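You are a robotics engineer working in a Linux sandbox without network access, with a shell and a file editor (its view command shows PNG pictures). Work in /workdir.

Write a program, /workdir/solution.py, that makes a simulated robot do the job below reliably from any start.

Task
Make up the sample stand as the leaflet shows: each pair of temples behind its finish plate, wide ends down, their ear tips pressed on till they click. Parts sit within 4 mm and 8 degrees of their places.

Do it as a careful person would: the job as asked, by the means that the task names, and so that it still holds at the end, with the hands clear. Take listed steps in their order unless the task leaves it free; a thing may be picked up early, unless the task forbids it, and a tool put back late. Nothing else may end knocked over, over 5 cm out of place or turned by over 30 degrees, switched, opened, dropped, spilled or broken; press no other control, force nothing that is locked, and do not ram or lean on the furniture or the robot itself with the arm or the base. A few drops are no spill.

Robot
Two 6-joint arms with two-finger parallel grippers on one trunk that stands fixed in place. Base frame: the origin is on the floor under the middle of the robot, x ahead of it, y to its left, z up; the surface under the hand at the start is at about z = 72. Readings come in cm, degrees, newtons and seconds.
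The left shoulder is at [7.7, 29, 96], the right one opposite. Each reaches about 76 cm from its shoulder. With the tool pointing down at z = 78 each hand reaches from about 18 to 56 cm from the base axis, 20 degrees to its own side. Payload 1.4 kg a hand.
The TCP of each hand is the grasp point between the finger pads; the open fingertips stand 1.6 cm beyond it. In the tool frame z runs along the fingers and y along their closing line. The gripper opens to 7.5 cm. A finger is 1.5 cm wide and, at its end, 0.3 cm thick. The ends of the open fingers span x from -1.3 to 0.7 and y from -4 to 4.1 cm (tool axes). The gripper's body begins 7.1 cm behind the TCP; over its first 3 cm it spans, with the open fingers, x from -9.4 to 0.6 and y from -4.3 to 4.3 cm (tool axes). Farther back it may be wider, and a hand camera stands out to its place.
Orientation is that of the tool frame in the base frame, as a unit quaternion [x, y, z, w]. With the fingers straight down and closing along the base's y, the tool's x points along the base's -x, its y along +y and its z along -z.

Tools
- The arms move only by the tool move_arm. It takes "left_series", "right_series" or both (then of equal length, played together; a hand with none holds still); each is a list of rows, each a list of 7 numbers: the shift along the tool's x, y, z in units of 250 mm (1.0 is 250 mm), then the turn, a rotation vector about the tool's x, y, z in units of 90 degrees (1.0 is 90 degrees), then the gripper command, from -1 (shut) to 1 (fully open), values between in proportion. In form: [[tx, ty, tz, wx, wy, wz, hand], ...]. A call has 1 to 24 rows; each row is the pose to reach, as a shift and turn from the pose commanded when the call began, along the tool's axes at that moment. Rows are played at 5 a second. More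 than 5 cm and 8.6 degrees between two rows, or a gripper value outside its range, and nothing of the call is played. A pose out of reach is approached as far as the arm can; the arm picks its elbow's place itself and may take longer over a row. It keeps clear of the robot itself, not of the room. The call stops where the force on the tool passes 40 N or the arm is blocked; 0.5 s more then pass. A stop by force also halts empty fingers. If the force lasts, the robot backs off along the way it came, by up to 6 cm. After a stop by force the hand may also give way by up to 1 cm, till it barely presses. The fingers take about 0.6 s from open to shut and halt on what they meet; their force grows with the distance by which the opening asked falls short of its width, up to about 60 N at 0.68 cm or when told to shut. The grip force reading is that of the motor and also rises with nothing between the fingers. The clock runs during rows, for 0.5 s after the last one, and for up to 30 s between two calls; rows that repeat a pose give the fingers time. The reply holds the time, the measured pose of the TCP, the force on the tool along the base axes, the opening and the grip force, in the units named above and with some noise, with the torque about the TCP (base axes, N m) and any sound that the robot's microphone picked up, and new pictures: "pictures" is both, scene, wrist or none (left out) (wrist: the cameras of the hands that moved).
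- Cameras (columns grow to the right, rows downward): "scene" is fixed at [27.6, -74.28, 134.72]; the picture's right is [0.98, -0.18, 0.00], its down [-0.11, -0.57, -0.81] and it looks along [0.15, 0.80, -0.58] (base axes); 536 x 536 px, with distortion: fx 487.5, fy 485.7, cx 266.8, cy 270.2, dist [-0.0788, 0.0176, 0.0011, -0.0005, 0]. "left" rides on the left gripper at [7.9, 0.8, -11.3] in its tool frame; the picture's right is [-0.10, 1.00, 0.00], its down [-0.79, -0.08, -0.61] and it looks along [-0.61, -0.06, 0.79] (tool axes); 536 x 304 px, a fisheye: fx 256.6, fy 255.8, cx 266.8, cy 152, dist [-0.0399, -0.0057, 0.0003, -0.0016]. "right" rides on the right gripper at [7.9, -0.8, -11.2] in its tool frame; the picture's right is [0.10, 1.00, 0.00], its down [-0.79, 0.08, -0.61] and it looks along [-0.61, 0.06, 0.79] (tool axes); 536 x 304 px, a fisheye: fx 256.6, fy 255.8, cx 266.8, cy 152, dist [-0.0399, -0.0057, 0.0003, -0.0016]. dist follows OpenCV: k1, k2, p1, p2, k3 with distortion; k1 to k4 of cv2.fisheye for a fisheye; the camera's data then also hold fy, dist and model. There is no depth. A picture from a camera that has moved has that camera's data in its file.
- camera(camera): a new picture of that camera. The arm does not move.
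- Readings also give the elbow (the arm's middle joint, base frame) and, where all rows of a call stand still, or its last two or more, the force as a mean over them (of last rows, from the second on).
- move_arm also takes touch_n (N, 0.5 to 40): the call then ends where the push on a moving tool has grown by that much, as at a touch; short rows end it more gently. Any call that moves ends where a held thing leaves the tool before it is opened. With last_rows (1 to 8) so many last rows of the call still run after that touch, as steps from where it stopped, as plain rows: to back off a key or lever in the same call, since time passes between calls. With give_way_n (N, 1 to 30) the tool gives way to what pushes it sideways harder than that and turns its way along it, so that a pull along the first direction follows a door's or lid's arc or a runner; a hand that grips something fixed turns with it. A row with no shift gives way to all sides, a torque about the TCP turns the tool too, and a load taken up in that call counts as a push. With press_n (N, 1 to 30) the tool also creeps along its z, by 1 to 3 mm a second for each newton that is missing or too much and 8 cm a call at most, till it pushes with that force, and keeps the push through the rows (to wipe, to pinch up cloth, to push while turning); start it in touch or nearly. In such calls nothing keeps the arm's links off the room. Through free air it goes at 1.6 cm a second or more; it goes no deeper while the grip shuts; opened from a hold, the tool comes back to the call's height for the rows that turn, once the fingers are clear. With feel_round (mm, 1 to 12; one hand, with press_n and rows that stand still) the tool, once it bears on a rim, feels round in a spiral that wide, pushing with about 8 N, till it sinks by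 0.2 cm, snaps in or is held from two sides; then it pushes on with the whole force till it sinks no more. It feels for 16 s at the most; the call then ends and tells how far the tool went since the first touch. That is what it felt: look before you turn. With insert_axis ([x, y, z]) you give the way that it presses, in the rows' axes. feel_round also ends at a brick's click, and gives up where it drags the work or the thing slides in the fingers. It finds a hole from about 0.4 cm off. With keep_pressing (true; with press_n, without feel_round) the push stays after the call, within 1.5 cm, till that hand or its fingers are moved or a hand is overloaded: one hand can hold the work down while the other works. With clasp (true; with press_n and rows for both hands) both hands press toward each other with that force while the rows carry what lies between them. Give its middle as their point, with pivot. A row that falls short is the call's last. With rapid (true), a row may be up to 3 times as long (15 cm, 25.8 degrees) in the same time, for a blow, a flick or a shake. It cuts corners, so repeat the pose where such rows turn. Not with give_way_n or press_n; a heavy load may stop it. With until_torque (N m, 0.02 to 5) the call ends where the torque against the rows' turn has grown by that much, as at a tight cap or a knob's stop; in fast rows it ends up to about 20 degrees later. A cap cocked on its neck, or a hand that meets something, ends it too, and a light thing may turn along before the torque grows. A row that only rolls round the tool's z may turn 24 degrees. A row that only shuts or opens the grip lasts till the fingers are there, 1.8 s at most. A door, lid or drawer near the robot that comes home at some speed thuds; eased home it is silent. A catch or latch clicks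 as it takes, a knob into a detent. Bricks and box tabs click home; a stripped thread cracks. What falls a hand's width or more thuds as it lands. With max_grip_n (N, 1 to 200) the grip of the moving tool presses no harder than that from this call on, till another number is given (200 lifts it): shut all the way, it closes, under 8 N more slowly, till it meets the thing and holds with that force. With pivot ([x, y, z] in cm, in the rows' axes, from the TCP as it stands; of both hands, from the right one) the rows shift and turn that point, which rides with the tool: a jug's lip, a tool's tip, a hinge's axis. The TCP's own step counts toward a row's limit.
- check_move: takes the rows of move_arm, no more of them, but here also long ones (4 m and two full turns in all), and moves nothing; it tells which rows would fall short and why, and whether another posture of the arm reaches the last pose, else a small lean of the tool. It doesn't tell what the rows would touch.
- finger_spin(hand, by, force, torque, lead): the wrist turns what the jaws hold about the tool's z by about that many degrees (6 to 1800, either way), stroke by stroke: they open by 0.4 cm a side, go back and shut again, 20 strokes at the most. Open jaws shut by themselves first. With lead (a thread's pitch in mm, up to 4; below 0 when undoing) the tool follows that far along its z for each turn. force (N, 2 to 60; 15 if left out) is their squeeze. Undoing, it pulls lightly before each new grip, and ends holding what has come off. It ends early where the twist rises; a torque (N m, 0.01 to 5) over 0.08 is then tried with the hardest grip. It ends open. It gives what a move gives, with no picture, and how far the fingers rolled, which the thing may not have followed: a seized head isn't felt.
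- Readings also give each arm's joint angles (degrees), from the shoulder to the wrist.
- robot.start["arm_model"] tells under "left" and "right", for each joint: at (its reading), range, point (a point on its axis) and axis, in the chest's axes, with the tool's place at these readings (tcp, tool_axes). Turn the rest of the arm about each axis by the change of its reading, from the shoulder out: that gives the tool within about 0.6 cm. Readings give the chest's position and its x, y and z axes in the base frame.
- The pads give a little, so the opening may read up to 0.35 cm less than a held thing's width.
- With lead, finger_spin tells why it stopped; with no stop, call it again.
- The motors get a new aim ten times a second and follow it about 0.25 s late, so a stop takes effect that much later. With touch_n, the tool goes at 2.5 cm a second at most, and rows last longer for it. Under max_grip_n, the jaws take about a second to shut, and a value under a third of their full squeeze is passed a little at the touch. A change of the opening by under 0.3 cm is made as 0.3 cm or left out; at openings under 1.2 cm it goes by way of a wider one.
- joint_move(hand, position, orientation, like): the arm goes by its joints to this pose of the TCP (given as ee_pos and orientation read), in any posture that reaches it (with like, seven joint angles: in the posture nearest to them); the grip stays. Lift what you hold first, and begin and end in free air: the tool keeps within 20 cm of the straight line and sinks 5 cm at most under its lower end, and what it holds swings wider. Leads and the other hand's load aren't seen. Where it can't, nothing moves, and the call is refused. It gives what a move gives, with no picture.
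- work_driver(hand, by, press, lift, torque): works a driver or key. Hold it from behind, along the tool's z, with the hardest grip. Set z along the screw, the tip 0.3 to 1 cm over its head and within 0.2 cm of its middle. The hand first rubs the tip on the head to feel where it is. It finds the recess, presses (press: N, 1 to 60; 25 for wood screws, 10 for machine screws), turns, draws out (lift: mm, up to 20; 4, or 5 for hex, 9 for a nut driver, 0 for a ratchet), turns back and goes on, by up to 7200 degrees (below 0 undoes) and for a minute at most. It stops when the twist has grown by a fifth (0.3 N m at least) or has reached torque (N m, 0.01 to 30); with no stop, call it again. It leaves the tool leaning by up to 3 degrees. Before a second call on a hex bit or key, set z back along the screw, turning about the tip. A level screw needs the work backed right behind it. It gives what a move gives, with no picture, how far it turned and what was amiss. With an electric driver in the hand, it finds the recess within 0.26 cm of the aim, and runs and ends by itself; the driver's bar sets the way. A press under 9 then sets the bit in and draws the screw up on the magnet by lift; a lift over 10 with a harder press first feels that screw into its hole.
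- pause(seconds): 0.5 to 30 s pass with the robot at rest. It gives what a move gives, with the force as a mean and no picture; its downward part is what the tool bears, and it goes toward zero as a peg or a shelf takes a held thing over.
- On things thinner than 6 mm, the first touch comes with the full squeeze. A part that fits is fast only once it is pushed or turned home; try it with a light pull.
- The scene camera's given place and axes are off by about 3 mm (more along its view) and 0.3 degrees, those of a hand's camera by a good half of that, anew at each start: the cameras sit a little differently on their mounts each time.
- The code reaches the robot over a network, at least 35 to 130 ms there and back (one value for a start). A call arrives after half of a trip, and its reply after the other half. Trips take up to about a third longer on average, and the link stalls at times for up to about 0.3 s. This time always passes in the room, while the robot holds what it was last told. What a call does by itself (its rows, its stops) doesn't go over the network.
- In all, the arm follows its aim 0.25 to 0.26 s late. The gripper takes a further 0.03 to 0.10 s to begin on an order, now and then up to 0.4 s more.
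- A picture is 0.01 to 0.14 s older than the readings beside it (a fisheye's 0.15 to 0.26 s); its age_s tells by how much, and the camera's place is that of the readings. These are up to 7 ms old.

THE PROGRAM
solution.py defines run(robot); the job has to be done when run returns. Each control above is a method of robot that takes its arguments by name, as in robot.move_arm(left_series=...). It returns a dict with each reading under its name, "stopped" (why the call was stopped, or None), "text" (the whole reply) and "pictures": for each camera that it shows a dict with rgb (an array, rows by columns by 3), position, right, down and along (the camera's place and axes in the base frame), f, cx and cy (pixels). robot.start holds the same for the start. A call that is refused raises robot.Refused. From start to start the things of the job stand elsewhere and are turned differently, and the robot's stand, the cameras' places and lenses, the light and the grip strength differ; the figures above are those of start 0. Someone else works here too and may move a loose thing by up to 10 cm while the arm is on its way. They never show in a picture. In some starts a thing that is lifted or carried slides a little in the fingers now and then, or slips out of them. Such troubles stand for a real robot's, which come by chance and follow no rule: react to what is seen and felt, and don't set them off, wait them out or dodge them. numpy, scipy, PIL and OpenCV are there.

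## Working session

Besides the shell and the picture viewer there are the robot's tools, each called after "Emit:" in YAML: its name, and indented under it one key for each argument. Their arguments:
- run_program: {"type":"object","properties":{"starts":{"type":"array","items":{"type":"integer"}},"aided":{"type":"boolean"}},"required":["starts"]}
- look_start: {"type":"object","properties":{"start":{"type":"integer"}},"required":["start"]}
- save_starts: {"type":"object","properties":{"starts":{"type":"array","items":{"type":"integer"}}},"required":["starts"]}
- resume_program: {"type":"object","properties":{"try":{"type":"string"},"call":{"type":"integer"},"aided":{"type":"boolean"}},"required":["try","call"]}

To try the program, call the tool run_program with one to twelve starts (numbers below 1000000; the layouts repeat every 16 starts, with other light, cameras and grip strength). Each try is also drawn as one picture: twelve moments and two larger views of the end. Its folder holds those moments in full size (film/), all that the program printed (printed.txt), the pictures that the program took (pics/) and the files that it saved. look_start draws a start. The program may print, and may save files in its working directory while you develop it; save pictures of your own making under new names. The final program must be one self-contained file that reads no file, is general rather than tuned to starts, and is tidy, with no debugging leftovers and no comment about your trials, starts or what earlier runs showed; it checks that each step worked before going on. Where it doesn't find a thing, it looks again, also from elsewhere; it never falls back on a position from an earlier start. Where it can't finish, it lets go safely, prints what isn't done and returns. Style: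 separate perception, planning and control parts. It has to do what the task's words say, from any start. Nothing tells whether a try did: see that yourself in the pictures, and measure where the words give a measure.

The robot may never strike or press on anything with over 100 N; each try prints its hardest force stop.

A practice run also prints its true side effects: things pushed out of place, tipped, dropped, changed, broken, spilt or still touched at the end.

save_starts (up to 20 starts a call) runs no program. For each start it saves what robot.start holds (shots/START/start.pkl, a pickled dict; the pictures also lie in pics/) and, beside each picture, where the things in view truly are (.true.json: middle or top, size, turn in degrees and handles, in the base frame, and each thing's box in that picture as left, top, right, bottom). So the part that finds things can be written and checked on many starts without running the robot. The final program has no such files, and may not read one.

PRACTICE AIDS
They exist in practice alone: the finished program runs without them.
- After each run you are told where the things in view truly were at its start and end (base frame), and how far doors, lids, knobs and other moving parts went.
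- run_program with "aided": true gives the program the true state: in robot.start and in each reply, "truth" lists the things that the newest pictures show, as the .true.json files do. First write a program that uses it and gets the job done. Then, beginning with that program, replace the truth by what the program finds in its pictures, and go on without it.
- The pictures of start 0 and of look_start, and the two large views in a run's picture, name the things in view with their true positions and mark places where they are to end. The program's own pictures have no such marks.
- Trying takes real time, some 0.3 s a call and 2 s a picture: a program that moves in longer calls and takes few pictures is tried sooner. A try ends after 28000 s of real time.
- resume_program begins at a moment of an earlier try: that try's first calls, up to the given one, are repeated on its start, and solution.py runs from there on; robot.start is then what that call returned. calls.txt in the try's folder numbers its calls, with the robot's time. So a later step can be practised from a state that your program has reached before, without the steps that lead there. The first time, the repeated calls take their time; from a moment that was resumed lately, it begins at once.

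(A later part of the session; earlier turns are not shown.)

```bash
cd /workdir && cat src/50_hand.py src/60_job.py dev/dbg.py
```

```text
# ======================================================================================
# Control: what a hand can do
# ======================================================================================

PRESSES = (12, 15, 18, 21)
SLIDE = np.array([0.2, 0.03, 0.2, 0.5, 3, 1])


class Hand:
    """An arm with its gripper and camera, steered by what the cameras see."""

    def __init__(self, robot, world, side):
        self.robot, self.world, self.side = robot, world, side
        self.arm, self.tool = Arm(robot, world, side), world.tools[side]
        self.other = self.load = self.grasp = None

    def picture(self):
        return self.world.receive(self.side, self.robot.camera(camera=self.side)["pictures"][self.side])

    def look(self, *subjects):
        """Improves the belief with a new picture. Gives the support for the first subject, if that is in view."""
        return self.world.track(self.picture(), subjects).get(subjects[0])

    def expect(self, part, *others):
        support = self.look(part, *others)
        if support and support.count >= 15 and support.mean < 0.1:
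            raise Trouble(f"the {part} is not to be seen where it should be")

    def way_to(self, joints):
        room, opening = Room(self.world, self.side), self.tool.opening
        alone = Room(self.world, self.side, alone=True).clearance(joints, opening, self.load)
        if room.clearance(joints, opening, self.load) < min(alone, 2.4) - 0.01:
            return None
        return route(room, self.arm.joints, joints, opening, self.load)

    def travel(self, joints):
        """Goes to joint angles through free air; the other hand makes room if it has to."""
        if joint_room(joints) < 1:
            raise Trouble(f"the {self.side} hand does not reach that far")
        way = self.way_to(joints)
        if not way and not self.other.load:
            self.other.arm.follow(self.other.way_to(PARK[self.other.side]) or [self.other.arm.joints])
            way = self.way_to(joints)
        if not way:
            raise Trouble(f"the {self.side} hand has no free way")
        self.arm.follow(way)

    def line(self, place, speed=1.0):
        way = line_to(self.world, self.side, self.tool.world, place)
        if not way:
            raise Trouble(f"the {self.side} hand does not reach that far")
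        self.arm.follow(way, speed)

    def settle(self, place, point, flat, up, tilt, tries=8):
        """Brings the tool to a pose, so that a point of it is within the given distances of its own."""
        joints = self.world.joints_to(self.side, place)
        if joint_room(joints) < 0.5:
            raise Trouble(f"the {self.side} hand does not reach that far")
        model = jacobian(self.side, joints, apply(forward(self.side, joints), point))
        self.arm.home_in(joints, model / np.array([[flat, flat, up, tilt, tilt, 1.5 * tilt]]).T, tries)

    def miss(self, place, point):
        """How far sideways a point of the tool is from where this pose would have it."""
        return np.linalg.norm((apply(self.tool.world, point) - apply(place, point))[:2])

    def back_off(self, height):
        """Rises straight up, as far as that is free and within reach."""
        room, opening = Room(self.world, self.side), self.tool.opening
        room.floor = TABLE
        least = min(room.clearance(self.arm.joints, opening), 0.5) - 0.2
        for rise in np.arange(height, 0, -1):
            way = line_to(self.world, self.side, self.tool.world, raised(self.tool.world, rise))
            if way and all(room.clearance(joints, opening) > least for joints in way):
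                return self.arm.follow(way, 1.5)

    def pick(self, part, grasp):
        """Takes a part out of its seat."""
        def above(height):
            return raised(part.world @ grasp.tool, height)

        neighbours = [other for other in self.world.parts if other.parent is part.parent and other is not part]
        self.arm.set_opening(grasp.opening)
        self.travel(self.world.joints_to(self.side, above(grasp.depth + 2)))
        self.world.loosen(part.seat.fixture)
        self.expect(part, *neighbours)
        self.line(above(grasp.depth + 0.6))
        self.expect(part, *neighbours)
        self.settle(above(grasp.depth + 0.6), PAD, 0.12, 0.4, 2)
        self.line(above(0))
        self.expect(part)
        for _ in range(3):
            self.settle(above(0), PAD, 0.06, 0.15, 1.2)
            self.expect(part)
            if self.miss(above(0), PAD) < 0.15:
                break
        self.arm.set_opening(0)
        if not self.grips(grasp):
            self.arm.set_opening(grasp.opening)
            raise Trouble(f"the fingers missed the {part}")
        seat, self.load, self.grasp = part.seat, part, grasp
        self.world.take_into(part, self.tool)
        self.line(raised(self.tool.world, seat.depth + 2.1), 0.8)
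        self.world.loosen(seat.fixture)
        self.find_load()

    def grips(self, grasp):
        return max(grasp.span - 0.4, 0.04) < self.tool.opening < grasp.span + 0.3

    def find_load(self):
        """Sees how the held part sits in the fingers; it may have slid."""
        belief = self.world.belief
        if not self.grips(self.grasp):
            raise Trouble(f"the {self.load} has left the fingers")
        belief.doubt_about(self.load, self.tool.world @ pose(PAD), SLIDE)
        self.expect(self.load)

    def watch_from(self, seat):
        """Goes where its camera sees a seat from another side than the other hand's. Tells whether it got there."""
        heights = np.linspace(-2.5, 3, 8) if seat.kind is TIP else np.linspace(0.2, 3, 6)
        points = apply(seat.world, np.outer(seat.depth + heights, Z))
        subjects = [self.other.load] + [seat.frame] * (seat.kind is TIP)
        joints = vantage(Room(self.world, self.side), points, subjects, self.world.cameras[self.other.side].world[:3, 3])
        if joints is None:
            return False
        if self.arm.opening < 7.5:
            self.arm.set_opening(7.5)
        way = self.way_to(joints)
        if way:
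            self.arm.follow(way)
        return bool(way)

    def place(self, seat, facing):
        """Puts the held part into a seat and lets go."""
        def above(height):
            return seat.world @ pose((seat.depth + height) * Z) @ facing @ inverse(part.local)

        def look_together():
            if seat.kind is TIP:
                belief.doubt(seat.frame, (0, 0, 0, 0.5, 0.5, 0))
            belief.doubt_about(part, self.tool.world @ pose(PAD), SLIDE / 10)
            if watched:
                self.other.look(part, *temples)
            self.expect(part, *temples)

        part, belief = self.load, self.world.belief
        temples = [other for other in self.world.contents(seat.fixture) if other.kind is TEMPLE
                   and seat.kind is TIP and np.linalg.norm((other.world - seat.world)[:2, 3]) < 4.5]
        self.travel(self.world.joints_to(self.side, above(2)))
        self.world.loosen(seat.fixture)
        self.find_load()
        watched = self.other.watch_from(seat)
        look_together()
        self.line(above(0.6))
        for _ in range(6):
            self.settle(above(0.35), part.local[:3, 3], 0.05, 0.12, 1.5)
            look_together()
            if self.miss(above(0.35), part.local[:3, 3]) < 0.075:
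                break
        else:
            raise Trouble(f"the {part} does not come to rest over its place")
        for height in (-0.1, -0.5):
            self.settle(above(height), part.local[:3, 3], 0.05, 0.12, 1.5, 1)
        look_together()
        self.check_entry(seat, seat.depth)
        if seat.frame in temples:
            self.line(above(-1.2), 0.6)
            look_together()
            self.check_entry(seat, seat.depth - 0.7)
            self.press_on(seat, facing)
        else:
            self.line(above(0.1 - seat.depth), 0.6)
            look_together()
            self.check_entry(seat, 0.45)
        self.let_go(seat)

    def check_entry(self, seat, height):
        """The held part's foot has to be on the seat's axis and under a height."""
        foot = apply(inverse(seat.world), self.load.world[:3, 3])
        if np.linalg.norm(foot[:2]) > 0.27 or foot[2] > height:
            raise Trouble(f"the {self.load} did not go in")

    def press_on(self, seat, facing):
        """Brings the temple upright by the held ear tip, and presses that on till it clicks."""
        temple, tip = seat.frame, self.load
        home = temple.seat.world @ seat.local @ facing @ inverse(tip.local)
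        self.arm.sounds.clear()
        self.line(raised(home, 0.6), 0.5)
        self.settle(raised(home, 0.4), tip.local[:3, 3], 0.08, 0.25, 1.5, 3)
        self.line(raised(home, -0.9), 0.5)
        if (self.tool.world - home)[2, 3] < -0.5:
            raise Trouble(f"the {tip} went past its temple")
        temple.local = temple.seat.local
        for force in PRESSES:
            if "snap" not in "".join(self.arm.sounds):
                self.arm.press(apply(inverse(self.tool.parent.world), temple.world[:3, 3]), force)
        if "snap" not in "".join(self.arm.sounds):
            raise Trouble(f"the {tip} did not click")

    def let_go(self, seat):
        part = self.load
        self.arm.set_opening(self.grasp.opening)
        self.world.settle_into(part, seat)
        self.load = None
        self.world.loosen(seat.fixture)
        self.line(raised(self.tool.world, self.grasp.depth + 1.4))
        self.expect(part, *[frame for frame in part.lineage()[1:] if isinstance(frame, Part)])

# ======================================================================================
# The job
# ======================================================================================

STEPS = [(TEMPLE, FINISHES[:2]), (TEMPLE, FINISHES[2:]), (TIP, FINISHES[:2]), (TIP, FINISHES[2:]), (PLATE, FINISHES)]
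# Where to look over the table from: the hand, the TCP's position and the tool's pitch.
OVERVIEWS = [("left", (38, 14, 102), 8), ("right", (38, -14, 102), 8), ("right", (50, -20, 103), 20),
             ("left", (27, 22, 99), 0), ("right", (27, -22, 99), 0), ("left", (50, 20, 103), 20),
             ("left", (30, 4, 101), 0), ("right", (46, -8, 102), 14)]
ATTEMPTS = 8


class Job:
    def __init__(self, robot):
        self.robot, self.world = robot, World()
        self.hands = {side: Hand(robot, self.world, side) for side in SIDES}
        for side, hand in self.hands.items():
            hand.other = self.hands[OTHER[side]]
        self.calibrated, self.oriented = set(), set()
        self.random = np.random.default_rng(0)

    def overview(self, side, position, pitch):
        """Looks over the table from one place for all that is missing."""
        world, hand = self.world, self.hands[side]
        if not hand.load and hand.arm.opening < 7.5:
            hand.arm.set_opening(7.5)
        hand.travel(joints_for(side, pose(position, about(1, -pitch) @ POINTING_DOWN)))
        picture = hand.picture()
        if side not in self.calibrated:
            world.calibrate_mount(picture)
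            self.calibrated.add(side)
        found = [fixture for fixture in world.fixtures if fixture.found]
        if found and side not in self.oriented and not any(locate(world, picture, fixture) for fixture in found):
            return
        if found:
            world.track(picture, widths=(22, 8, 3))
        for fixture in world.fixtures:
            if not fixture.found:
                locate(world, picture, fixture)
        if any(fixture.found for fixture in world.fixtures):
            self.oriented.add(side)

    def survey(self):
        """Finds the stand, the racks and the leaflet, from ever other places."""
        world = self.world
        for count, (side, position, pitch) in enumerate(3 * OVERVIEWS):
            wanted = world.fixtures if count < len(OVERVIEWS) else world.fixtures[:-1]
            if len(self.oriented) == 2 and all(fixture.found for fixture in wanted):
                return
            self.overview(side, position + self.random.uniform(-1, 1, 3) * (3, 4, 0) * (count >= len(OVERVIEWS)), pitch)
        raise Trouble("not found: " + ", ".join(str(fixture) for fixture in world.fixtures if not fixture.found))

    def inspect(self, fixture, side):
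        """Looks at a fixture from close by; of a rack, tells the parts' colours."""
        world, hand = self.world, self.hands[side]
        if hand.load:
            return
        for swing in (0, 20, -20):
            joints = viewpoint(Room(world, side, alone=True), fixture.world[:3, 3] + 3 * Z, 23, swing)
            if joints is None:
                continue
            hand.travel(joints)
            picture = hand.picture()
            world.track(picture, widths=(22, 8, 3))
            if fixture is world.stand:
                return
            name_colours(world, picture, fixture)
            fits = colour_agreement(world, picture, fixture)
            if len(fits) >= len(world.contents(fixture)) - 1 and min(fits, default=1) > 0.3:
                return
        if fixture is not world.stand:
            fixture.found = False
            raise Trouble(f"the parts in the {fixture} can't be made out")

    def get_bearings(self):
        world = self.world
        self.survey()
        for rack in world.racks.values():
            if not rack.known:
                self.inspect(rack, min(SIDES, key=lambda side: np.linalg.norm(shoulder(side) - rack.world[:3, 3])))
                rack.known = True
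        if not world.stand.known:
            for side in SIDES:
                self.inspect(world.stand, side)
            world.stand.known = True

    def recover(self):
        """Gets both hands clear after a step that failed."""
        lost = not all(fixture.found for fixture in self.world.fixtures[:-1])
        for hand in self.hands.values():
            hand.back_off(12 if lost else 4)
            hand.arm.anchor()
            self.world.belief.doubt(hand.tool, [0.4] * 6)

    def persist(self, action):
        """Does something, and tries again from clear of the work where it fails."""
        for attempt in range(ATTEMPTS):
            try:
                if attempt:
                    self.recover()
                self.get_bearings()
                return action(attempt)
            except (Trouble, self.robot.Refused) as trouble:
                print("Trying again:", trouble)
        raise Trouble("too many attempts failed")

    def fill(self, seat, attempt):
        """Brings the right part into a seat."""
        world = self.world
        for _ in range(4):
            hand = next((hand for hand in self.hands.values() if hand.load), None)
            if not hand and world.part_in(seat):
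                return
            if not hand:
                picks = picks_for(world, seat)
                if not picks:
                    raise Trouble(f"no {seat.colour} {seat.kind.name} can be brought to its place")
                _, part, grasp = min(picks, key=lambda pick: pick[0] + 0.5 * attempt * self.random.random())
                hand = self.hands[grasp.side]
                hand.pick(part, grasp)
            way = destination(world, hand.side, hand.load, hand.grasp, seat)
            if not way:
                raise Trouble(f"the {hand.load} can't be put down as it is held")
            hand.place(*way)
        raise Trouble(f"the {seat.colour} {seat.kind.name} does not get to its place")

    def seats_for(self, kind, finishes):
        """The seats of one step, those farthest from the rack first."""
        world = self.world
        if kind is TIP:
            seats = [Seat(TIP, world.part_in(seat), (0, 0, TEMPLE.length - TIP_DEPTH), TIP_DEPTH, TIP_FOR[seat.colour])
                     for seat in self.seats_for(TEMPLE, finishes)]
        else:
            seats = [seat for seat in world.seats if seat.kind is kind and seat.colour in finishes]
        return sorted(seats, key=lambda seat: -np.linalg.norm((seat.world - world.racks[kind].world)[:2, 3]))

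    def make_up(self):
        for hand in self.hands.values():
            hand.arm.anchor()
        self.persist(lambda attempt: None)
        for kind, finishes in STEPS:
            for seat in self.seats_for(kind, finishes):
                self.persist(functools.partial(self.fill, seat))

    def withdraw(self):
        for hand in self.hands.values():
            hand.back_off(4)
            hand.travel(PARK[hand.side])


def run(robot):
    job = Job(robot)
    try:
        job.make_up()
    except Trouble as trouble:
        print("Giving up:", trouble)
    job.withdraw()
import pickle,time,os,traceback
np.set_printoptions(precision=2,suppress=True,linewidth=200)
REPLAY=globals().get('REPLAY')
import builtins
DEV=None
def print(*a,**k):
    if a and str(a[0]).startswith(('Giving','Not done')): builtins.print(*a)
    builtins.print(*a,file=DEV,flush=True)
def read_log(path):
    out=[]
    with open(path,'rb') as f:
        while True:
            try: out.append(pickle.load(f))
            except EOFError: return out
class Rec:
    def __init__(s,robot):
        s.f=open(REPLAY[0],'rb') if REPLAY else None;s.out=open('log.pkl','wb')
        s._r=robot;s.start=pickle.load(s.f)['r'] if s.f else robot.start;s.Refused=robot.Refused;s.n=0;s.last=s.start;s.clock=0
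        pickle.dump(dict(r=s.start,call='start',kw={}),s.out)
    def __getattr__(s,name):
        def f(**kw):
            s.n+=1
            if s.f and s.n<=REPLAY[1]:
                e=pickle.load(s.f)
                while e['call']=='event': e=pickle.load(s.f)
                assert e['call']==name,(s.n,name,e['call']);r=e['r']
                if name=='move_arm':
                    k=list(kw)[0]
                    if k not in e['kw'] or np.shape(kw[k])!=np.shape(e['kw'][k]) or np.abs(np.array(kw[k])-e['kw'][k]).max()>.02: print('REPLAY DIFFERS',s.n)
                if s.n==REPLAY[1]: print('LIVE')
            else: r=getattr(s._r,name)(**kw)
            pickle.dump(dict(call=name,kw=kw,r=r),s.out);s.out.flush();s.last=r;s.clock=r.get('clock',s.clock)
            if r.get('heard'): print('   heard',r['heard'],'call',s.n)
            return r
        return f
def overlay(W,pic,frames,z=2):
    im=cv2.resize(pic.rgb,None,fx=z,fy=z,interpolation=cv2.INTER_CUBIC);cam=W.cameras[pic.name];scr=W.screens(pic.name)
    for f in frames:
        v=W.belief.visible_edges(pic,cam,f,scr)
        if not len(v['kind']): continue
        sh,w=edge_candidates(pic,v['pixels'],v['normals'],v['half'],v['kind'],f.colour,np.full(len(v['kind']),2.5));s=(w*np.exp(-.5*(sh/.8)**2)).max(1)
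        for p,w,k in zip(v['pixels'],s,v['kind']): cv2.circle(im,tuple(((p+.5)*z*16-8).astype(int)),26 if k==END else 11,(0,255,0) if w>.2 else (255,0,255),-1,cv2.LINE_AA,4)
    return im[::-1,::-1] if pic.fisheye else im
def true_of(r,part,W):
    c=apply(part.world,[0,0,part.kind.length/2]);T=[t for t in r.get('truth',[]) if part.colour in t['name'] and part.kind.name in t['name']]
    if not T: return ''
    S=[t for t in r['truth'] if t['name']=='sample stand']
    if S: c=c+np.array(S[0]['centre'])-W.stand.world[:3,3]-1.9*Z
    t=min(T,key=lambda t:np.linalg.norm(c-t['centre']))
    return 'T-e %s tilt %s(%.0f) z %s'%(np.array(t['centre'])-c,t['tilt'],np.degrees(np.arccos(min(1,part.world[2,2]))),t['foot_top_z'][0])
REC=None
def wrap(cls,name,before=None,after=None):
    old=getattr(cls,name) if cls else globals()[name]
    def new(*a,**k):
        if before: before(*a,**k)
        r=old(*a,**k)
        if after: after(r,*a,**k)
        return r
    setattr(cls,name,new) if cls else globals().__setitem__(name,new)
def say(*a): print('[%d %.0fs]'%(REC.n,REC.clock),*a)
_track=World.track;_fit=World.fit
def fit(W,pic,frames,*a,**k):
    W.last=(list(frames),_fit(W,pic,frames,*a,**k));return W.last[1]
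def track(W,pic,subjects=(),widths=(22,5)):
    T0=W.tools[pic.name].world
    try: return _track(W,pic,subjects,widths)
    finally:
        fr,sup=W.last;s=subjects[0] if subjects else None
        print('  %d %s'%(REC.n,pic.name[0]),' '.join('%s %.2f/%d'%(f.name[:3],sup[f].mean,sup[f].count) for f in W.fixtures if f in sup),'| mv',(10*(W.tools[pic.name].world-T0)[:3,3]).round(1),
              ' '.join('%.2f/%d'%(sup[f].mean,sup[f].count) if f in sup else '-' for f in subjects[:3]),true_of(REC.last,s,W) if s else '')
        cv2.imwrite('o%04d.jpg'%REC.n,overlay(W,pic,fr)[...,::-1],[cv2.IMWRITE_JPEG_QUALITY,88])
World.fit=fit;World.track=track
wrap(None,'locate',after=lambda r,W,pic,f:say('locate',pic.name,f,r,np.r_[f.world[:2,3],heading(f.world)] if r else ''))
wrap(None,'colour_agreement',after=lambda r,W,pic,f:None)
wrap(Job,'inspect',after=lambda r,J,f,side:say('inspected',f,np.r_[f.world[:2,3],heading(f.world)],' '.join(p.colour for p in J.world.contents(f))))
wrap(Hand,'pick',lambda h,p,g:say('PICK',p,g),lambda r,h,p,g:say('picked w %.2f'%h.tool.opening,'off',p.local[:3,3]-inverse(g.tool)[:3,3],turn_of(p.local@g.tool)))
wrap(Hand,'place',lambda h,s,f:say('PLACE',h.load,s.fixture,s.local[:3,3],s.colour),lambda r,h,s,f:say('placed',turn_of((s.frame if s.kind is TIP else h.world.part_in(s)).local),'cpu %.0f'%time.process_time()))
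wrap(Hand,'watch_from',after=lambda r,h,s:r or say('NO VANTAGE'))
wrap(Hand,'check_entry',lambda h,s,z:print('   entry',apply(inverse(s.world),h.load.world[:3,3]),'limit',round(z,2)))
wrap(Arm,'press',lambda a,p,F:say('press',F))
DEPTH=[0]
def event(cls,name):
    old=getattr(cls,name) if cls else globals()[name]
    def enc(x):
        if isinstance(x,Frame): return ('F',x.index.start//6)
        if isinstance(x,Seat): return ('S',x.kind.name,x.frame.index.start//6,x.local[:3,3],x.depth,x.colour)
        if isinstance(x,(Picture,dict)): return ('P',)
        if isinstance(x,World): return ('W',)
        if isinstance(x,Belief): return ('B',)
        if isinstance(x,(tuple,list)): return ('L',[enc(y) for y in x])
        return ('V',x)
    def new(*a,**k):
        if not DEPTH[0] and WORLD:
            W=WORLD[0];pickle.dump(dict(call='event',cls=cls and cls.__name__,name=name,a=[enc(x) for x in a],k=k,n=REC.n,known=[f.known for f in W.fixtures],
                arms={h:(t.joints,t.opening) for h,t in W.tools.items()}),REC.out)
        DEPTH[0]+=1
        try: return old(*a,**k)
        finally: DEPTH[0]-=1
    setattr(cls,name,new) if cls else globals().__setitem__(name,new)
WORLD=[]
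wrap(Job,'__init__',after=lambda r,J,robot:WORLD.append(J.world))
for n in ('receive','track','calibrate_mount','loosen','take_into','settle_into'): event(World,n)
for n in ('doubt','doubt_about','reparent','forget'): event(Belief,n)
for n in ('locate','name_colours'): event(None,n)
_run=run
def run(robot):
    global REC,DEV
    DEV=open('dev.txt','w');REC=Rec(robot)
    try: _run(REC)
    except Exception: traceback.print_exc(file=__import__('sys').stdout);raise
    finally: say('END cpu %.0f'%time.process_time())
```

View /workdir/start0/pics/000_scene.png

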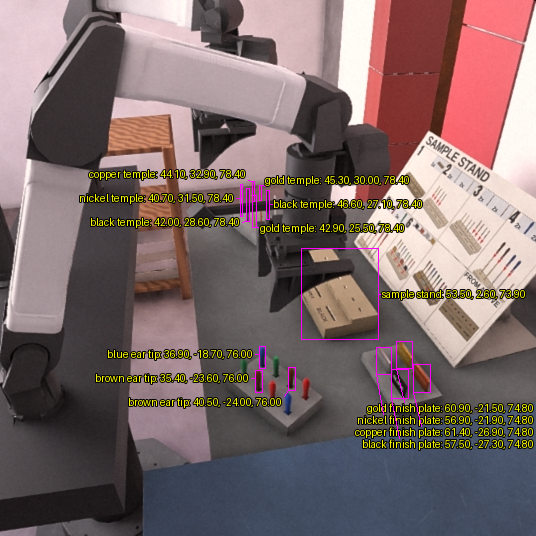

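```bash
cd /workdir && cat off.py cl.py t11.py sim.py ld.py; grep -l feel_round dev/*.py; ls runs
```

```text
"""offline replay of the filter events of a run"""
import os;os.environ['OMP_NUM_THREADS']='1';os.environ['OPENBLAS_NUM_THREADS']='1'
import glob,sys,pickle,time
from ld import *
for _f in sorted(glob.glob('/workdir/src/*.py'))+['/workdir/dev/layouts.py']: exec(compile(open(_f).read(),_f,'exec'))
_s=open('/workdir/dev/dbg.py').read();exec(_s[_s.index('def overlay'):_s.index('REC=None')])
def replay(name,upto=10**9,on_move=None):
    """yields (n,W,pic,subjects,support,reply,T0) after each track"""
    W=World();F=W.belief.frames;pic=None;last=None;n=-1;arms={}
    class R: pass
    def dec(x):
        if x[0]=='F': return F[x[1]]
        if x[0]=='S':
            for s in W.seats:
                if s.frame is F[x[2]] and np.allclose(s.local[:2,3],x[3][:2]): return s
            return Seat(TIP,F[x[2]],x[3],x[4],x[5])
        return {'P':lambda:pic,'W':lambda:W,'B':lambda:W.belief,'L':lambda:[dec(y) for y in x[1]],'V':lambda:x[1]}[x[0]]()
    for e in rlog(name):
        if e['call']!='event':
            n+=1;last=e['r']
            if n>upto: return
            if n==0: R.start=last;arms={h:Arm(R,W,h) for h in SIDES}
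            for h in SIDES:
                if h+'_series' in e['kw'] or e['kw'].get('hand')==h:
                    arms[h].take_in(last)
                    if on_move: on_move(n,h,W,e)
            continue
        for f,k in zip(W.fixtures,e['known']): f.known=k
        a=[dec(x) for x in e['a']]
        if e['name']=='receive': pic=W.receive(a[1],last['pictures'][a[1]]);continue
        fn=getattr(globals()[e['cls']],e['name']) if e['cls'] else globals()[e['name']]
        T0=W.tools[pic.name].world if pic else None
        try: r=fn(*a,**e['k'])
        except Trouble as t: r=t
        if e['name']=='track': yield n,W,pic,(a[2] if len(a)>2 else []),r,last,T0
def err(r,part,W):
    c=apply(part.world,[0,0,part.kind.length/2]);T=[t for t in r.get('truth',[]) if part.colour in t['name'] and part.kind.name in t['name']]
    if not T: return None
    S=[t for t in r['truth'] if t['name']=='sample stand']
    if S: c=c+np.array(S[0]['centre'])-W.stand.world[:3,3]-1.9*Z
    t=min(T,key=lambda t:np.linalg.norm(c-t['centre']))
    return np.array(t['centre'])-c
"""print control calls: python cl.py run a b"""
import sys,glob
from ld import *
for _f in ('10_geometry',): exec(open('/workdir/src/%s.py'%_f).read())
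def exact(side,r):
    read=pose(r[side+'_ee_pos'],Rotation.from_quat(r[side+'_orientation']).as_matrix());q=np.delete(r[side+'_joint angles'],2)
    T=forward(side,q);gap=np.r_[read[:3,3]-T[:3,3],turn_of(read@inverse(T))];w=np.array([60]*3+[12]*3)
    return q+np.linalg.lstsq(np.vstack([w[:,None]*jacobian(side,q,T[:3,3]),20*np.eye(6)]),np.r_[w*gap,np.zeros(6)],rcond=None)[0]
def calls(name):
    n=-1;cmd={};q={}
    for e in rlog(name):
        if e['call']=='event': continue
        n+=1;r=e['r']
        if e['call']=='camera': yield n,e['kw']['camera'],None,None,None,r;continue
        for h in SIDES:
            new=exact(h,r)
            if e['call']=='joint_move' and e['kw']['hand']==h: cmd[h]=pose(e['kw']['position'],Rotation.from_quat(e['kw']['orientation']).as_matrix())
            if h+'_series' in e['kw']:
                Ts=[cmd[h]@pose(np.array(x[:3])*25,turn(np.array(x[3:6])*90)) for x in e['kw'][h+'_series']];cmd[h]=Ts[-1]
                A=[joints_for(h,T) for T in Ts]
                if r['stopped']: cmd[h]=forward(h,new)
                if all(a is not None for a in A): yield n,h,q[h],np.array(A),new,r
            q[h]=new
if __name__=='__main__':
    a,b=map(int,sys.argv[2:4])
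    for n,h,q0,A,q1,r in calls(sys.argv[1]):
        if a<=n<=b:
            if A is None: print(n,h[0],'pic');continue
            want=A[-1]+[0,.18,.18,0,0,0]-q0
            print(n,h[0],'%2d'%len(A),'want',want,'got',q1-q0,'miss',q1-q0-want, q1.round() if len(A)>6 else '')
from cl import *
name=sys.argv[1];out,hist=pickle.load(open('/tmp/bl_%s.pkl'%name,'rb'));o={x['n']:x for x in out};a,b=map(int,sys.argv[2:4]);line=''
for n,h,q0,A,q1,r in calls(name):
    if h!='left' or not a<=n<=b: continue
    if A is None:
        if n in o:
            x=o[n];rad=unit((x['T'][:3,3]-shoulder('left'))*[1,1,0]);d=(x['T']-x['T0'])[:3,3]*10
            print(n,line,' => J1 %.2f'%(-d@np.cross(Z,rad)/10/np.linalg.norm((x['T'][:3,3]-shoulder('left'))[:2])*57.3),'rad %.1f z %.1f'%(d@rad,d[2]))
        line=''
    else: line+=' %+.2f(%+.1f)'%((q1-q0)[0],(A[:,0]-q0[0])[np.abs(A[:,0]-q0[0]).argmax()])
"""kinematic dry run with perfect perception: python sim.py layout..."""
import os;os.environ['OMP_NUM_THREADS']='1';os.environ['OPENBLAS_NUM_THREADS']='1'
import glob,sys,pickle,time
for _f in sorted(glob.glob('/workdir/src/*.py'))+['/workdir/dev/layouts.py']: exec(compile(open(_f).read(),_f,'exec'))
np.set_printoptions(precision=2,suppress=True,linewidth=200)
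TEM=[('gold',-1.6,2),('gold',1.6,-2),('nickel',-4.8,-2),('nickel',4.8,2),('copper',4.8,-2),('copper',-4.8,2),('black',1.6,2),('black',-1.6,-2)]
TIPS=[('brown',-1.6,-2),('brown',1.6,2),('blue',-4.8,2),('blue',4.8,-2),('green',-4.8,-2),('green',-1.6,2),('red',1.6,-2),('red',4.8,2)]
PLA=[('gold',-2.7,2),('nickel',-2.7,-2),('copper',2.7,2),('black',2.7,-2)]
def from_layout(W,lay):
    P=lambda k:pose((*lay[k][:2],72),about(2,lay[k][2]))
    for f,k,tab in((W.stand,'stand',0),(W.racks[TEMPLE],'temple',TEM),(W.racks[TIP],'tip',TIPS),(W.racks[PLATE],'plate',PLA)):
        f.local=P(k);f.found=f.known=True
        for p in W.contents(f): p.colour=[n for n,x,y in tab if abs(x-p.local[0,3])+abs(y-p.local[1,3])<.1][0]
    W.leaflet.found=True;W.leaflet.local=pose((max(lay['stand'][0]+14.5,lay['plate'][0]+8),lay['stand'][1]-3,72),about(2,-84))
    if lay['stand'][2]>0: W.leaflet.local[0,3]=max(lay['stand'][0]+21,65)
class Fake:
    class Refused(Exception): pass
    def __init__(s):
        s.q={h:np.array([10,15,85,80,90,10.]) for h in SIDES};s.cmd={h:forward(h,s.q[h]) for h in s.q};s.w={h:7.5 for h in s.q};s.t=0;s.start=s.reply()
    def reply(s):
        r=dict(stopped=None,text='',pictures={},clock=s.t)
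        for h,q in s.q.items():
            T=forward(h,q);r[h+'_ee_pos']=T[:3,3].tolist();r[h+'_orientation']=Rotation.from_matrix(T[:3,:3]).as_quat().tolist();r[h+'_joint angles']=np.insert(q,2,0).tolist()
            r[h+'_grip_width']=max(s.w[h],.3)
        return r
    def move_arm(s,**kw):
        for h in s.q:
            rows=kw.get(h+'_series')
            if not rows: continue
            assert len(rows)<=24;base=s.cmd[h]
            for r in rows:
                T=base@pose(np.array(r[:3])*25,turn(np.array(r[3:6])*90));d=inverse(s.cmd[h])@T
                assert np.linalg.norm(d[:3,3])<=5 and np.linalg.norm(turn_of(d))<=8.6 and -1<=r[6]<=1
                s.cmd[h]=T;a=joints_for(h,T);s.w[h]=(r[6]+1)*3.75;s.t+=.2
                if a is None: print('short');continue
                s.q[h]=a+SAG
        s.t+=.5;return s.reply()
    def joint_move(s,hand,position,orientation,like=None):
        s.cmd[hand]=pose(position,Rotation.from_quat(orientation).as_matrix());return s.reply()
Hand.look=lambda s,*a:None;Hand.grips=lambda s,g:True;Hand.press_on=lambda s,*a:None;Job.get_bearings=lambda s:None
_pf=picks_for;OUT=[]
def picks_for(W,seat):
    r=_pf(W,seat)
    if r: OUT.append('%s%s%d/%d:%.1f'%(r[0][1].colour[:2],r[0][2].side[0].upper(),r[0][2].yaw,r[0][2].pitch,r[0][0]))
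    return r
_w=Hand.watch_from
def w(h,seat):
    r=_w(h,seat)
    if not r: OUT[-1]+='!V'
    return r
Hand.watch_from=w
if __name__=='__main__':
  ATTEMPTS=2
  for i in map(int,sys.argv[1:]):
    R=Fake();J=Job(R);from_layout(J.world,LAYOUTS[i]);t=time.time();OUT.clear()
    try: J.make_up();J.withdraw()
    except Trouble as e: print('FAIL',e)
    print(i,'cpu %.0f sim %.0f'%(time.time()-t,R.t),' '.join(OUT),flush=True)
import pickle,numpy as np,cv2,glob
np.set_printoptions(precision=2,suppress=True,linewidth=200)
def log(n):
    return pickle.load(open((glob.glob(f'/workdir/runs/{n}/log.pkl')+glob.glob(f'/workdir/runs/{n}*/log.pkl'))[0],'rb'))
def pics(L):
    return [(e['tag'],c,p,e) for e in L for c,p in (e['r'].get('pictures') or {}).items()]
def mont(ims,cols,path,z=1,labels=None):
    ims=[cv2.resize(i,None,fx=z,fy=z,interpolation=cv2.INTER_CUBIC) if z!=1 else i.copy() for i in ims]
    if labels:
        for i,l in zip(ims,labels): cv2.putText(i,str(l),(4,16),0,0.55,(255,255,0),1,cv2.LINE_AA)
    h=max(i.shape[0] for i in ims);w=max(i.shape[1] for i in ims)
    ims=[np.pad(i,((0,h-i.shape[0]),(0,w-i.shape[1]),(0,0))) for i in ims]
    while len(ims)%cols: ims.append(np.zeros_like(ims[0]))
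    cv2.imwrite('/workdir/v/'+path,np.vstack([np.hstack(ims[i:i+cols]) for i in range(0,len(ims),cols)])[...,::-1])
def rlog(n):
    f=open((glob.glob(f'/workdir/runs/{n}/log.pkl')+glob.glob(f'/workdir/runs/{n}*/log.pkl'))[0],'rb')
    while True:
        try: yield pickle.load(f)
        except EOFError: return
002_start9
003_start1
004_start1
006_start1
007_start1
007_start17
008_start17
009_start11
009_start2
009_start22
009_start25
009_start31
009_start8
010_start2
011_start2
012_start19
012_start3
012_start4
013_start2
013_start3
014_start3
015_start3
016_start3
017_start3
018_start11
018_start21
018_start22
018_start25
018_start26
018_start4
019_start0
019_start2
019_start21
019_start22
020_start0
020_start2
020_start21
020_start22
```

```bash
cd /workdir && ls /tmp/bl_* ; python t11.py 020_start22 20 110 | cut -c1-170; python cl.py 020_start22 28 60 | cut -c1-190
```

```text
/tmp/bl_020_start0.pkl
/tmp/bl_020_start2.pkl
/tmp/bl_020_start22.pkl
22  -0.08(-0.0) +47.22(+47.4)  => J1 0.34 rad 1.7 z 3.8
24  +1.67(+1.9)  => J1 -0.05 rad -1.1 z -0.6
27  -0.07(-1.2) -0.17(-0.4)  => J1 0.12 rad 0.8 z -0.3
30  -0.19(-1.1) +0.06(+0.0)  => J1 -0.16 rad -0.5 z -0.2
33  -0.06(+0.0) +0.04(+0.0)  => J1 0.05 rad 0.2 z 1.4
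40  +0.07(+0.1) +35.43(+35.7)  => J1 0.13 rad -3.8 z -7.5
43   => J1 -0.13 rad 0.7 z 0.1
54  -0.48(-0.7) +0.02(+0.0) -0.00(-0.0) -0.02(-0.0) -0.05(+0.0) +0.02(+0.0) +0.04(-0.0) -0.01(+0.0) -0.08(+0.0)  => J1 -0.15 rad -0.6 z -0.5
64  +0.02(+0.0) +0.01(-0.0) +0.05(-0.0) +0.01(+0.0) +0.10(-0.0) -0.11(-0.0) -0.00(+0.0) +0.03(-0.0)  => J1 -0.10 rad 0.5 z 0.6
74  -0.02(+0.0) +0.04(-0.0) +0.05(-0.0) -0.03(+0.0) +0.05(-0.0) -0.11(-0.0) +0.02(-0.0) +0.01(-0.0)  => J1 -0.04 rad -0.1 z -0.3
80  -0.10(+0.0) +0.01(-0.0) -0.05(-0.0) +0.00(-0.0)  => J1 0.13 rad 0.4 z 0.1
83  +0.04(+0.0)  => J1 -0.06 rad 0.1 z 0.2
87  -0.00(+0.0) +0.07(-0.0)  => J1 -0.05 rad -0.3 z -0.2
93  -0.01(+0.0) +0.16(+0.6)  => J1 -0.15 rad -0.9 z -0.9
96   => J1 -0.01 rad -0.2 z 0.0
102  +0.17(+0.5) -0.02(-0.0) +0.05(-0.0) -0.03(-0.0)  => J1 0.12 rad 0.7 z 1.1
110  -0.04(-0.0) +0.04(-0.0) +0.04(-0.0) -0.05(+0.0) -0.00(+0.0) +0.03(+0.0)  => J1 -0.04 rad 0.3 z -0.0
28 l  3 want [-0.08 -0.02 -0.    0.09 -0.02  0.24] got [-0.19 -0.04  0.06  0.06 -0.    0.37] miss [-0.11 -0.03  0.06 -0.03  0.02  0.12] 
29 l  3 want [ 0.    0.    0.   -0.   -0.3  -0.15] got [ 0.06 -0.05  0.04 -0.08 -0.18  0.  ] miss [ 0.06 -0.05  0.04 -0.08  0.12  0.15] 
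30 l pic
31 l  6 want [ 0.05 -0.01  0.01  0.04  0.02 -0.09] got [-0.06 -0.02  0.   -0.09  0.01 -0.08] miss [-0.11 -0.01 -0.01 -0.13 -0.01  0.  ] 
32 l  9 want [ 0.   -3.16 -4.25  7.41  0.    0.  ] got [ 0.04 -3.25 -4.08  7.37  0.    0.  ] miss [ 0.04 -0.09  0.18 -0.05  0.    0.  ] [  3.  38.  82.  64.  58. -93.]
33 l pic
34 r 20 want [-87.19 -41.77  38.23   2.71   1.8   -2.69] got [-87.29 -42.61  39.1    2.71   2.01  -2.6 ] miss [-0.1  -0.83  0.87  0.    0.21  0.09] [-45.  17.  84.  78.  90.   0.]
35 l  7 want [ 0.12 -2.03 -6.    8.08  0.06 -0.03] got [ 0.07 -1.97 -6.11  7.99  0.01  0.01] miss [-0.05  0.06 -0.11 -0.09 -0.05  0.04] [  3.  36.  76.  72.  58. -93.]
37 r  6 want [-0.06  0.68 -7.76  7.09 -0.01 -0.01] got [-0.09  0.67 -7.22  6.88  0.    0.07] miss [-0.04 -0.02  0.54 -0.21  0.01  0.09] 
39 l 22 want [ 35.3   20.95 -25.43 -28.09  45.34 108.94] got [ 35.43  21.98 -27.2  -27.18  44.96 108.53] miss [ 0.12  1.03 -1.77  0.91 -0.37 -0.41] [ 38.  58.  49.  45. 103.  16.]
40 l pic
41 r 21 want [ 46.22   9.46  30.18 -56.87 -42.68 -62.12] got [ 46.44   9.92  29.98 -57.26 -42.31 -61.71] miss [ 0.21  0.47 -0.2  -0.39  0.36  0.41] [  1.  28. 107.  28.  48. -62.]
42 r pic
43 l pic
44 l  5 want [-0.36  3.89 -6.29  3.41  0.04  1.41] got [-0.48  4.12 -7.51  4.18 -0.    1.13] miss [-0.12  0.23 -1.22  0.77 -0.04 -0.28] 
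45 l  6 want [ 0.    0.62 -0.    0.    0.    0.95] got [ 0.02  1.28 -1.13  0.49  0.02  0.7 ] miss [ 0.02  0.65 -1.13  0.49  0.02 -0.25] 
46 l  3 want [-0.    0.    0.    0.21 -0.06  0.  ] got [-0.   -0.29  0.4   0.09 -0.03 -0.12] miss [-0.   -0.29  0.4  -0.11  0.02 -0.12] 
47 l  6 want [-0.   -0.    0.    0.    0.27  0.97] got [-0.02 -0.43  0.9  -0.5   0.31  0.92] miss [-0.02 -0.43  0.9  -0.5   0.04 -0.05] 
48 l  3 want [ 0.   -0.    0.   -0.18 -0.1   0.  ] got [-0.05  0.03 -0.09 -0.4  -0.1   0.01] miss [-0.05  0.03 -0.09 -0.22  0.    0.01] 
49 l  6 want [-0.   -0.    0.    0.2  -0.46 -0.98] got [ 0.02  0.37 -0.73  0.4  -0.5  -0.91] miss [ 0.02  0.37 -0.73  0.2  -0.04  0.07] 
50 l  3 want [ 0.   -0.    0.    0.28  0.   -0.34] got [ 0.04  0.36 -0.76  0.72  0.03 -0.48] miss [ 0.04  0.36 -0.76  0.44  0.03 -0.14] 
51 l  6 want [ 0.   -0.    0.   -0.   -0.26 -0.76] got [-0.01  0.04 -0.13 -0.01 -0.31 -0.65] miss [-0.01  0.04 -0.13 -0.01 -0.05  0.12] 
52 l  3 want [-0.   -0.    0.    0.15  0.06  0.  ] got [-0.08  0.1  -0.22  0.18  0.    0.02] miss [-0.08  0.1  -0.22  0.03 -0.06  0.02] 
53 r pic
54 l pic
55 l  6 want [ 0.03  0.1  -0.23  0.06  0.57  2.09] got [ 0.02 -0.29  0.54 -0.36  0.38  1.81] miss [-0.02 -0.39  0.77 -0.42 -0.18 -0.29] 
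56 l  3 want [-0.   -0.    0.   -0.18  0.   -0.13] got [ 0.01  0.24 -0.5   0.17 -0.01 -0.03] miss [ 0.01  0.24 -0.5   0.35 -0.01  0.1 ] 
57 l  3 want [-0.  -0.   0.  -0.   0.  -0.2] got [ 0.05  0.21 -0.78  0.32  0.02 -0.25] miss [ 0.05  0.21 -0.78  0.32  0.02 -0.06] 
58 l  3 want [ 0.   -0.    0.32 -0.    0.   -0.16] got [ 0.01 -0.17  0.16 -0.01 -0.   -0.14] miss [ 0.01 -0.17 -0.16 -0.01 -0.    0.03] 
59 l  3 want [ 0.    0.36  0.   -0.    0.   -0.17] got [ 0.1   0.04  0.1  -0.03  0.   -0.21] miss [ 0.1  -0.31  0.1  -0.03  0.   -0.04] 
60 l  3 want [ 0.    0.3   0.   -0.    0.28  0.21] got [-0.11  0.3  -0.4   0.2   0.11  0.13] miss [-0.11 -0.   -0.4   0.2  -0.18 -0.08] 
```

```bash
cd /workdir && cat ov.py; grep -v "^  [0-9]* r" runs/020_start0/dev.txt | sed -n 1,75p | cut -c1-170
```

```text
import sys,glob,cv2,numpy as np
from ld import mont
# ov.py run:n,n run:n ... -> v/a.png (central crops)
ims=[];lab=[];full='-f' in sys.argv
for a in sys.argv[1:]:
    if a[0]=='-': continue
    r,ns=a.split(':');d=(glob.glob('/workdir/runs/'+r)+glob.glob('/workdir/runs/'+r+'*'))[0]
    for n in ns.split(','):
        im=cv2.imread(d+'/o%04d.jpg'%int(n))[...,::-1]
        ims.append(np.ascontiguousarray(im if full else im[60:,290:790]));lab.append(r[-7:]+':'+n)
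mont(ims,2 if full else 3 if len(ims)!=4 else 4,'a.png',.75 if full else 1,lab)
[4 3s] locate left stand True [ 51.44   1.6  -89.81]
[4 3s] locate left temple rack True [ 44.69  27.3  -71.69]
[4 3s] locate left ear tip rack True [ 34.54 -23.91 -61.06]
[4 3s] locate left plate rack True [ 55.67 -25.96 -88.46]
[4 3s] locate left leaflet True [ 66.16  -5.21 -89.18]
[6 10s] locate right stand False 
[6 10s] locate right temple rack False 
[6 10s] locate right ear tip rack False 
[6 10s] locate right plate rack True [ 58.64 -24.93 -85.73]
  8 l sta 0.48/477 tem 0.59/180 pla 0.22/78 | mv [-5.9 -1.6 -2.9]  
[8 17s] inspected temple rack [ 44.25  27.61 -66.77] nickel copper black gold gold black copper nickel
[10 20s] inspected ear tip rack [ 37.99 -23.94 -55.93] green blue brown green red brown blue red
[12 23s] inspected plate rack [ 59.16 -24.5  -84.  ] nickel gold black copper
  14 l sta 0.61/361 ear 0.48/165 pla 0.52/87 | mv [0.5 3.  1.1]  
[14 28s] inspected stand [ 53.3    2.56 -84.97] 
[17 35s] inspected stand [ 53.35   2.57 -84.91] 
[17 35s] PICK nickel temple left hand, yaw 90, pitch 32
  20 l sta 0.60/222 tem 0.90/36 | mv [ 1.5 -3.1  2.6] 0.30/13 0.82/18 0.94/33 T-e [-0.18 -0.05  0.  ] tilt 2(1) z 73.2
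  22 l sta 0.59/233 tem 0.88/38 | mv [ 0.7  0.6 -0.4] 0.12/13 0.80/22 0.95/33 T-e [-0.19 -0.06  0.  ] tilt 2(0) z 73.2
  24 l sta 0.54/264 tem 0.88/48 | mv [-0.   0.9  0.5] 0.16/7 T-e [-0.18 -0.09  0.  ] tilt 2(0) z 73.2
  25 l sta 0.54/264 tem 0.88/48 | mv [ 0. -0.  0.] 0.13/7 T-e [-0.19 -0.09  0.  ] tilt 2(0) z 73.2
  28 l sta 0.61/211 tem 0.91/33 | mv [0.1 0.1 0.1] 0.22/30 T-e [-0.03 -0.04  0.15] tilt 2(1) z 77.3
[28 50s] picked w 0.21 off [0.26 0.04 0.11] [-0.64 -0.33 -0.03]
[28 50s] PLACE nickel temple stand [-2.   2.6  2. ] nickel
  31 l sta 0.78/167 pla 0.58/102 | mv [-0.1  0.7 -1.7] 0.57/41 T-e [-0.44 -0.01  0.18] tilt 1(1) z 77.8
  34 l sta 0.81/164 pla 0.61/103 | mv [ 0.1  0.4 -0.2] 0.57/40 T-e [-0.17 -0.04 -0.02] tilt 1(1) z 77.9
  41 l sta 0.76/191 pla 0.58/95 | mv [ 0.5  1.4 -0.3] 0.50/40 T-e [-0.13 -0.01 -0.09] tilt 1(0) z 76.2
  47 l sta 0.77/190 pla 0.58/86 | mv [0.3 1.  0. ] 0.49/40 T-e [-0.19 -0.1  -0.1 ] tilt 1(0) z 76.0
  50 l sta 0.75/193 pla 0.58/94 | mv [ 0.1 -0.3 -0. ] 0.50/40 T-e [-0.16 -0.08 -0.03] tilt 1(0) z 76.0
  58 l sta 0.76/192 pla 0.60/91 | mv [-0.   0.2  0.1] 0.50/41 T-e [-0.06 -0.01  0.06] tilt 1(0) z 76.1
  62 l sta 0.72/205 tem 0.39/6 pla 0.62/83 | mv [-0.  -0.2  0.3] 0.46/39 T-e [-0.15 -0.02  0.08] tilt 1(0) z 75.6
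   entry [0.   0.04 1.52] limit 1.8
  65 l sta 0.63/260 pla 0.59/90 | mv [-0.2 -0.5 -0.1] 0.43/35 T-e [-0.13 -0.01  0.06] tilt 1(0) z 74.4
   entry [-0.01  0.05  0.34] limit 0.45
  68 l sta 0.82/154 pla 0.60/97 | mv [-0.2  0.3 -0.4] 0.37/34 T-e [ 0.2  -0.04  0.01] tilt 1(3) z 74.0
[68 98s] placed [ 3.38 -0.44  0.03] cpu 14
[68 98s] PICK nickel temple left hand, yaw 90, pitch 28
  71 l sta 0.57/306 tem 0.73/97 | mv [ 0.5 -1.5  2.9] 0.54/33 0.97/9 0.74/33 T-e [ 0.04 -0.12  0.  ] tilt 2(2) z 73.2
  73 l sta 0.55/288 tem 0.70/117 | mv [ 0.4 -0.7 -0.4] 0.43/33 0.93/8 0.73/33 T-e [ 0.05 -0.11  0.  ] tilt 2(2) z 73.2
  79 l sta 0.53/269 tem 0.73/154 | mv [-0.8  1.7 -0.9] 0.51/33 T-e [ 0.09 -0.12  0.  ] tilt 2(1) z 73.2
  85 l sta 0.54/270 tem 0.71/152 | mv [ 0.3 -0.1 -0.1] 0.46/33 T-e [ 0.1  -0.13  0.  ] tilt 2(1) z 73.2
  88 l sta 0.56/295 tem 0.74/90 | mv [ 0.  -0.2  0.9] 0.62/34 T-e [ 0.03 -0.2  -0.01] tilt 2(2) z 77.5
[88 125s] picked w 0.21 off [ 0.03  0.02 -0.09] [0.43 0.66 0.18]
[88 125s] PLACE nickel temple stand [-5.2  2.6  2. ] nickel
  90 l sta 0.72/212 pla 0.58/97 | mv [ 0.1 -1.2 -1.9] 0.50/39 T-e [-0.12 -0.01  0.08] tilt 1(1) z 77.6
  93 l sta 0.72/210 pla 0.59/89 | mv [ 0.1  0.1 -0.1] 0.49/41 T-e [-0.19 -0.03 -0.1 ] tilt 1(2) z 77.6
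  96 l sta 0.69/224 pla 0.62/74 | mv [ 0.7  1.1 -0.1] 0.39/41 T-e [-0.18 -0.04 -0.07] tilt 1(0) z 76.1
  100 l sta 0.70/227 pla 0.59/82 | mv [-0.1  0.4  0.1] 0.38/41 T-e [-0.12 -0.01 -0.08] tilt 1(1) z 76.1
  104 l sta 0.67/223 tem 0.80/14 pla 0.64/63 | mv [-0.  -0.7  0.7] 0.38/41 T-e [-0.23 -0.08 -0.09] tilt 1(1) z 75.8
   entry [0.2  0.39 1.89] limit 1.8
Trying again: the nickel temple did not go in
[108 146s] PLACE nickel temple stand [-5.2  2.6  2. ] nickel
  110 l sta 0.74/200 pla 0.62/82 | mv [-0.1  0.1 -0.6] 0.50/41 T-e [-0.17 -0.11 -0.14] tilt 0(1) z 77.6
  113 l sta 0.74/198 pla 0.62/82 | mv [ 0.1  0.1 -0.1] 0.50/41 T-e [-0.19 -0.11 -0.01] tilt 0(1) z 77.7
  120 l sta 0.69/219 pla 0.60/74 | mv [ 0.1  0.6 -0.3] 0.43/41 T-e [-0.18 -0.06 -0.12] tilt 0(0) z 76.2
  124 l sta 0.65/250 tem 0.85/12 pla 0.63/65 | mv [0.3 0.5 0.7] 0.42/39 T-e [-0.23 -0.03 -0.03] tilt 0(0) z 75.6
   entry [0.01 0.16 1.63] limit 1.8
  127 l sta 0.60/292 tem 0.74/17 pla 0.63/65 | mv [ 0.3 -0.1  0.2] 0.37/34 T-e [-0.12 -0.01 -0.08] tilt 1(0) z 74.4
   entry [0.02 0.08 0.48] limit 0.45
Trying again: the nickel temple did not go in
[131 169s] PLACE nickel temple stand [-5.2  2.6  2. ] nickel
  133 l sta 0.75/190 pla 0.60/76 | mv [-0.1  0.4 -0.6] 0.52/40 T-e [-0.19 -0.1  -0.11] tilt 1(0) z 77.7
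  136 l sta 0.75/191 pla 0.60/77 | mv [ 0.1  0.2 -0.1] 0.54/40 T-e [-0.15 -0.11 -0.06] tilt 1(1) z 77.7
  142 l sta 0.66/236 pla 0.58/79 | mv [-0.4 -1.1 -0.2] 0.45/40 T-e [-0.07 -0.01 -0.08] tilt 0(1) z 76.0
  145 l sta 0.69/224 pla 0.65/65 | mv [-0.1  0.3  0.4] 0.42/40 T-e [-0.13 -0.07  0.  ] tilt 0(0) z 76.1
  148 l sta 0.69/228 pla 0.60/72 | mv [ 0.   0.  -0.3] 0.41/40 T-e [-0.2  -0.11  0.01] tilt 0(0) z 76.1
  152 l sta 0.63/259 tem 0.81/17 pla 0.63/61 | mv [-0.1 -0.8 -0.1] 0.40/37 T-e [-0.2  -0.04 -0.04] tilt 0(1) z 75.2
   entry [-0.01  0.09  1.24] limit 1.8
  155 l sta 0.60/293 tem 0.72/18 pla 0.64/63 | mv [-0.2  0.4  0.3] 0.35/32 T-e [-0.11 -0.05 -0.04] tilt 1(0) z 74.0
   entry [-0.05  0.06  0.04] limit 0.45
  158 l sta 0.75/192 pla 0.61/77 | mv [ 0.2  0.2 -0. ] 0.44/34 T-e [0.28 0.05 0.01] tilt 0(2) z 74.0
[158 192s] placed [ 2.38 -0.47  0.5 ] cpu 20
[158 192s] PICK gold temple left hand, yaw 90, pitch 24
  161 l sta 0.58/374 tem 0.79/84 | mv [ 0.5 -1.   1.3] 0.76/33 0.94/33 0.83/33 T-e [ 0.05 -0.05  0.01] tilt 2(3) z 73.2
  163 l sta 0.56/373 tem 0.67/114 | mv [-0.4  0.2  0.3] 0.84/33 0.95/33 0.80/33 T-e [ 0.06 -0.06  0.01] tilt 2(3) z 73.2
```

```bash
cd /workdir && python ov.py 020_start0:57,58,103,104 -f
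```

```text
(no output)
```

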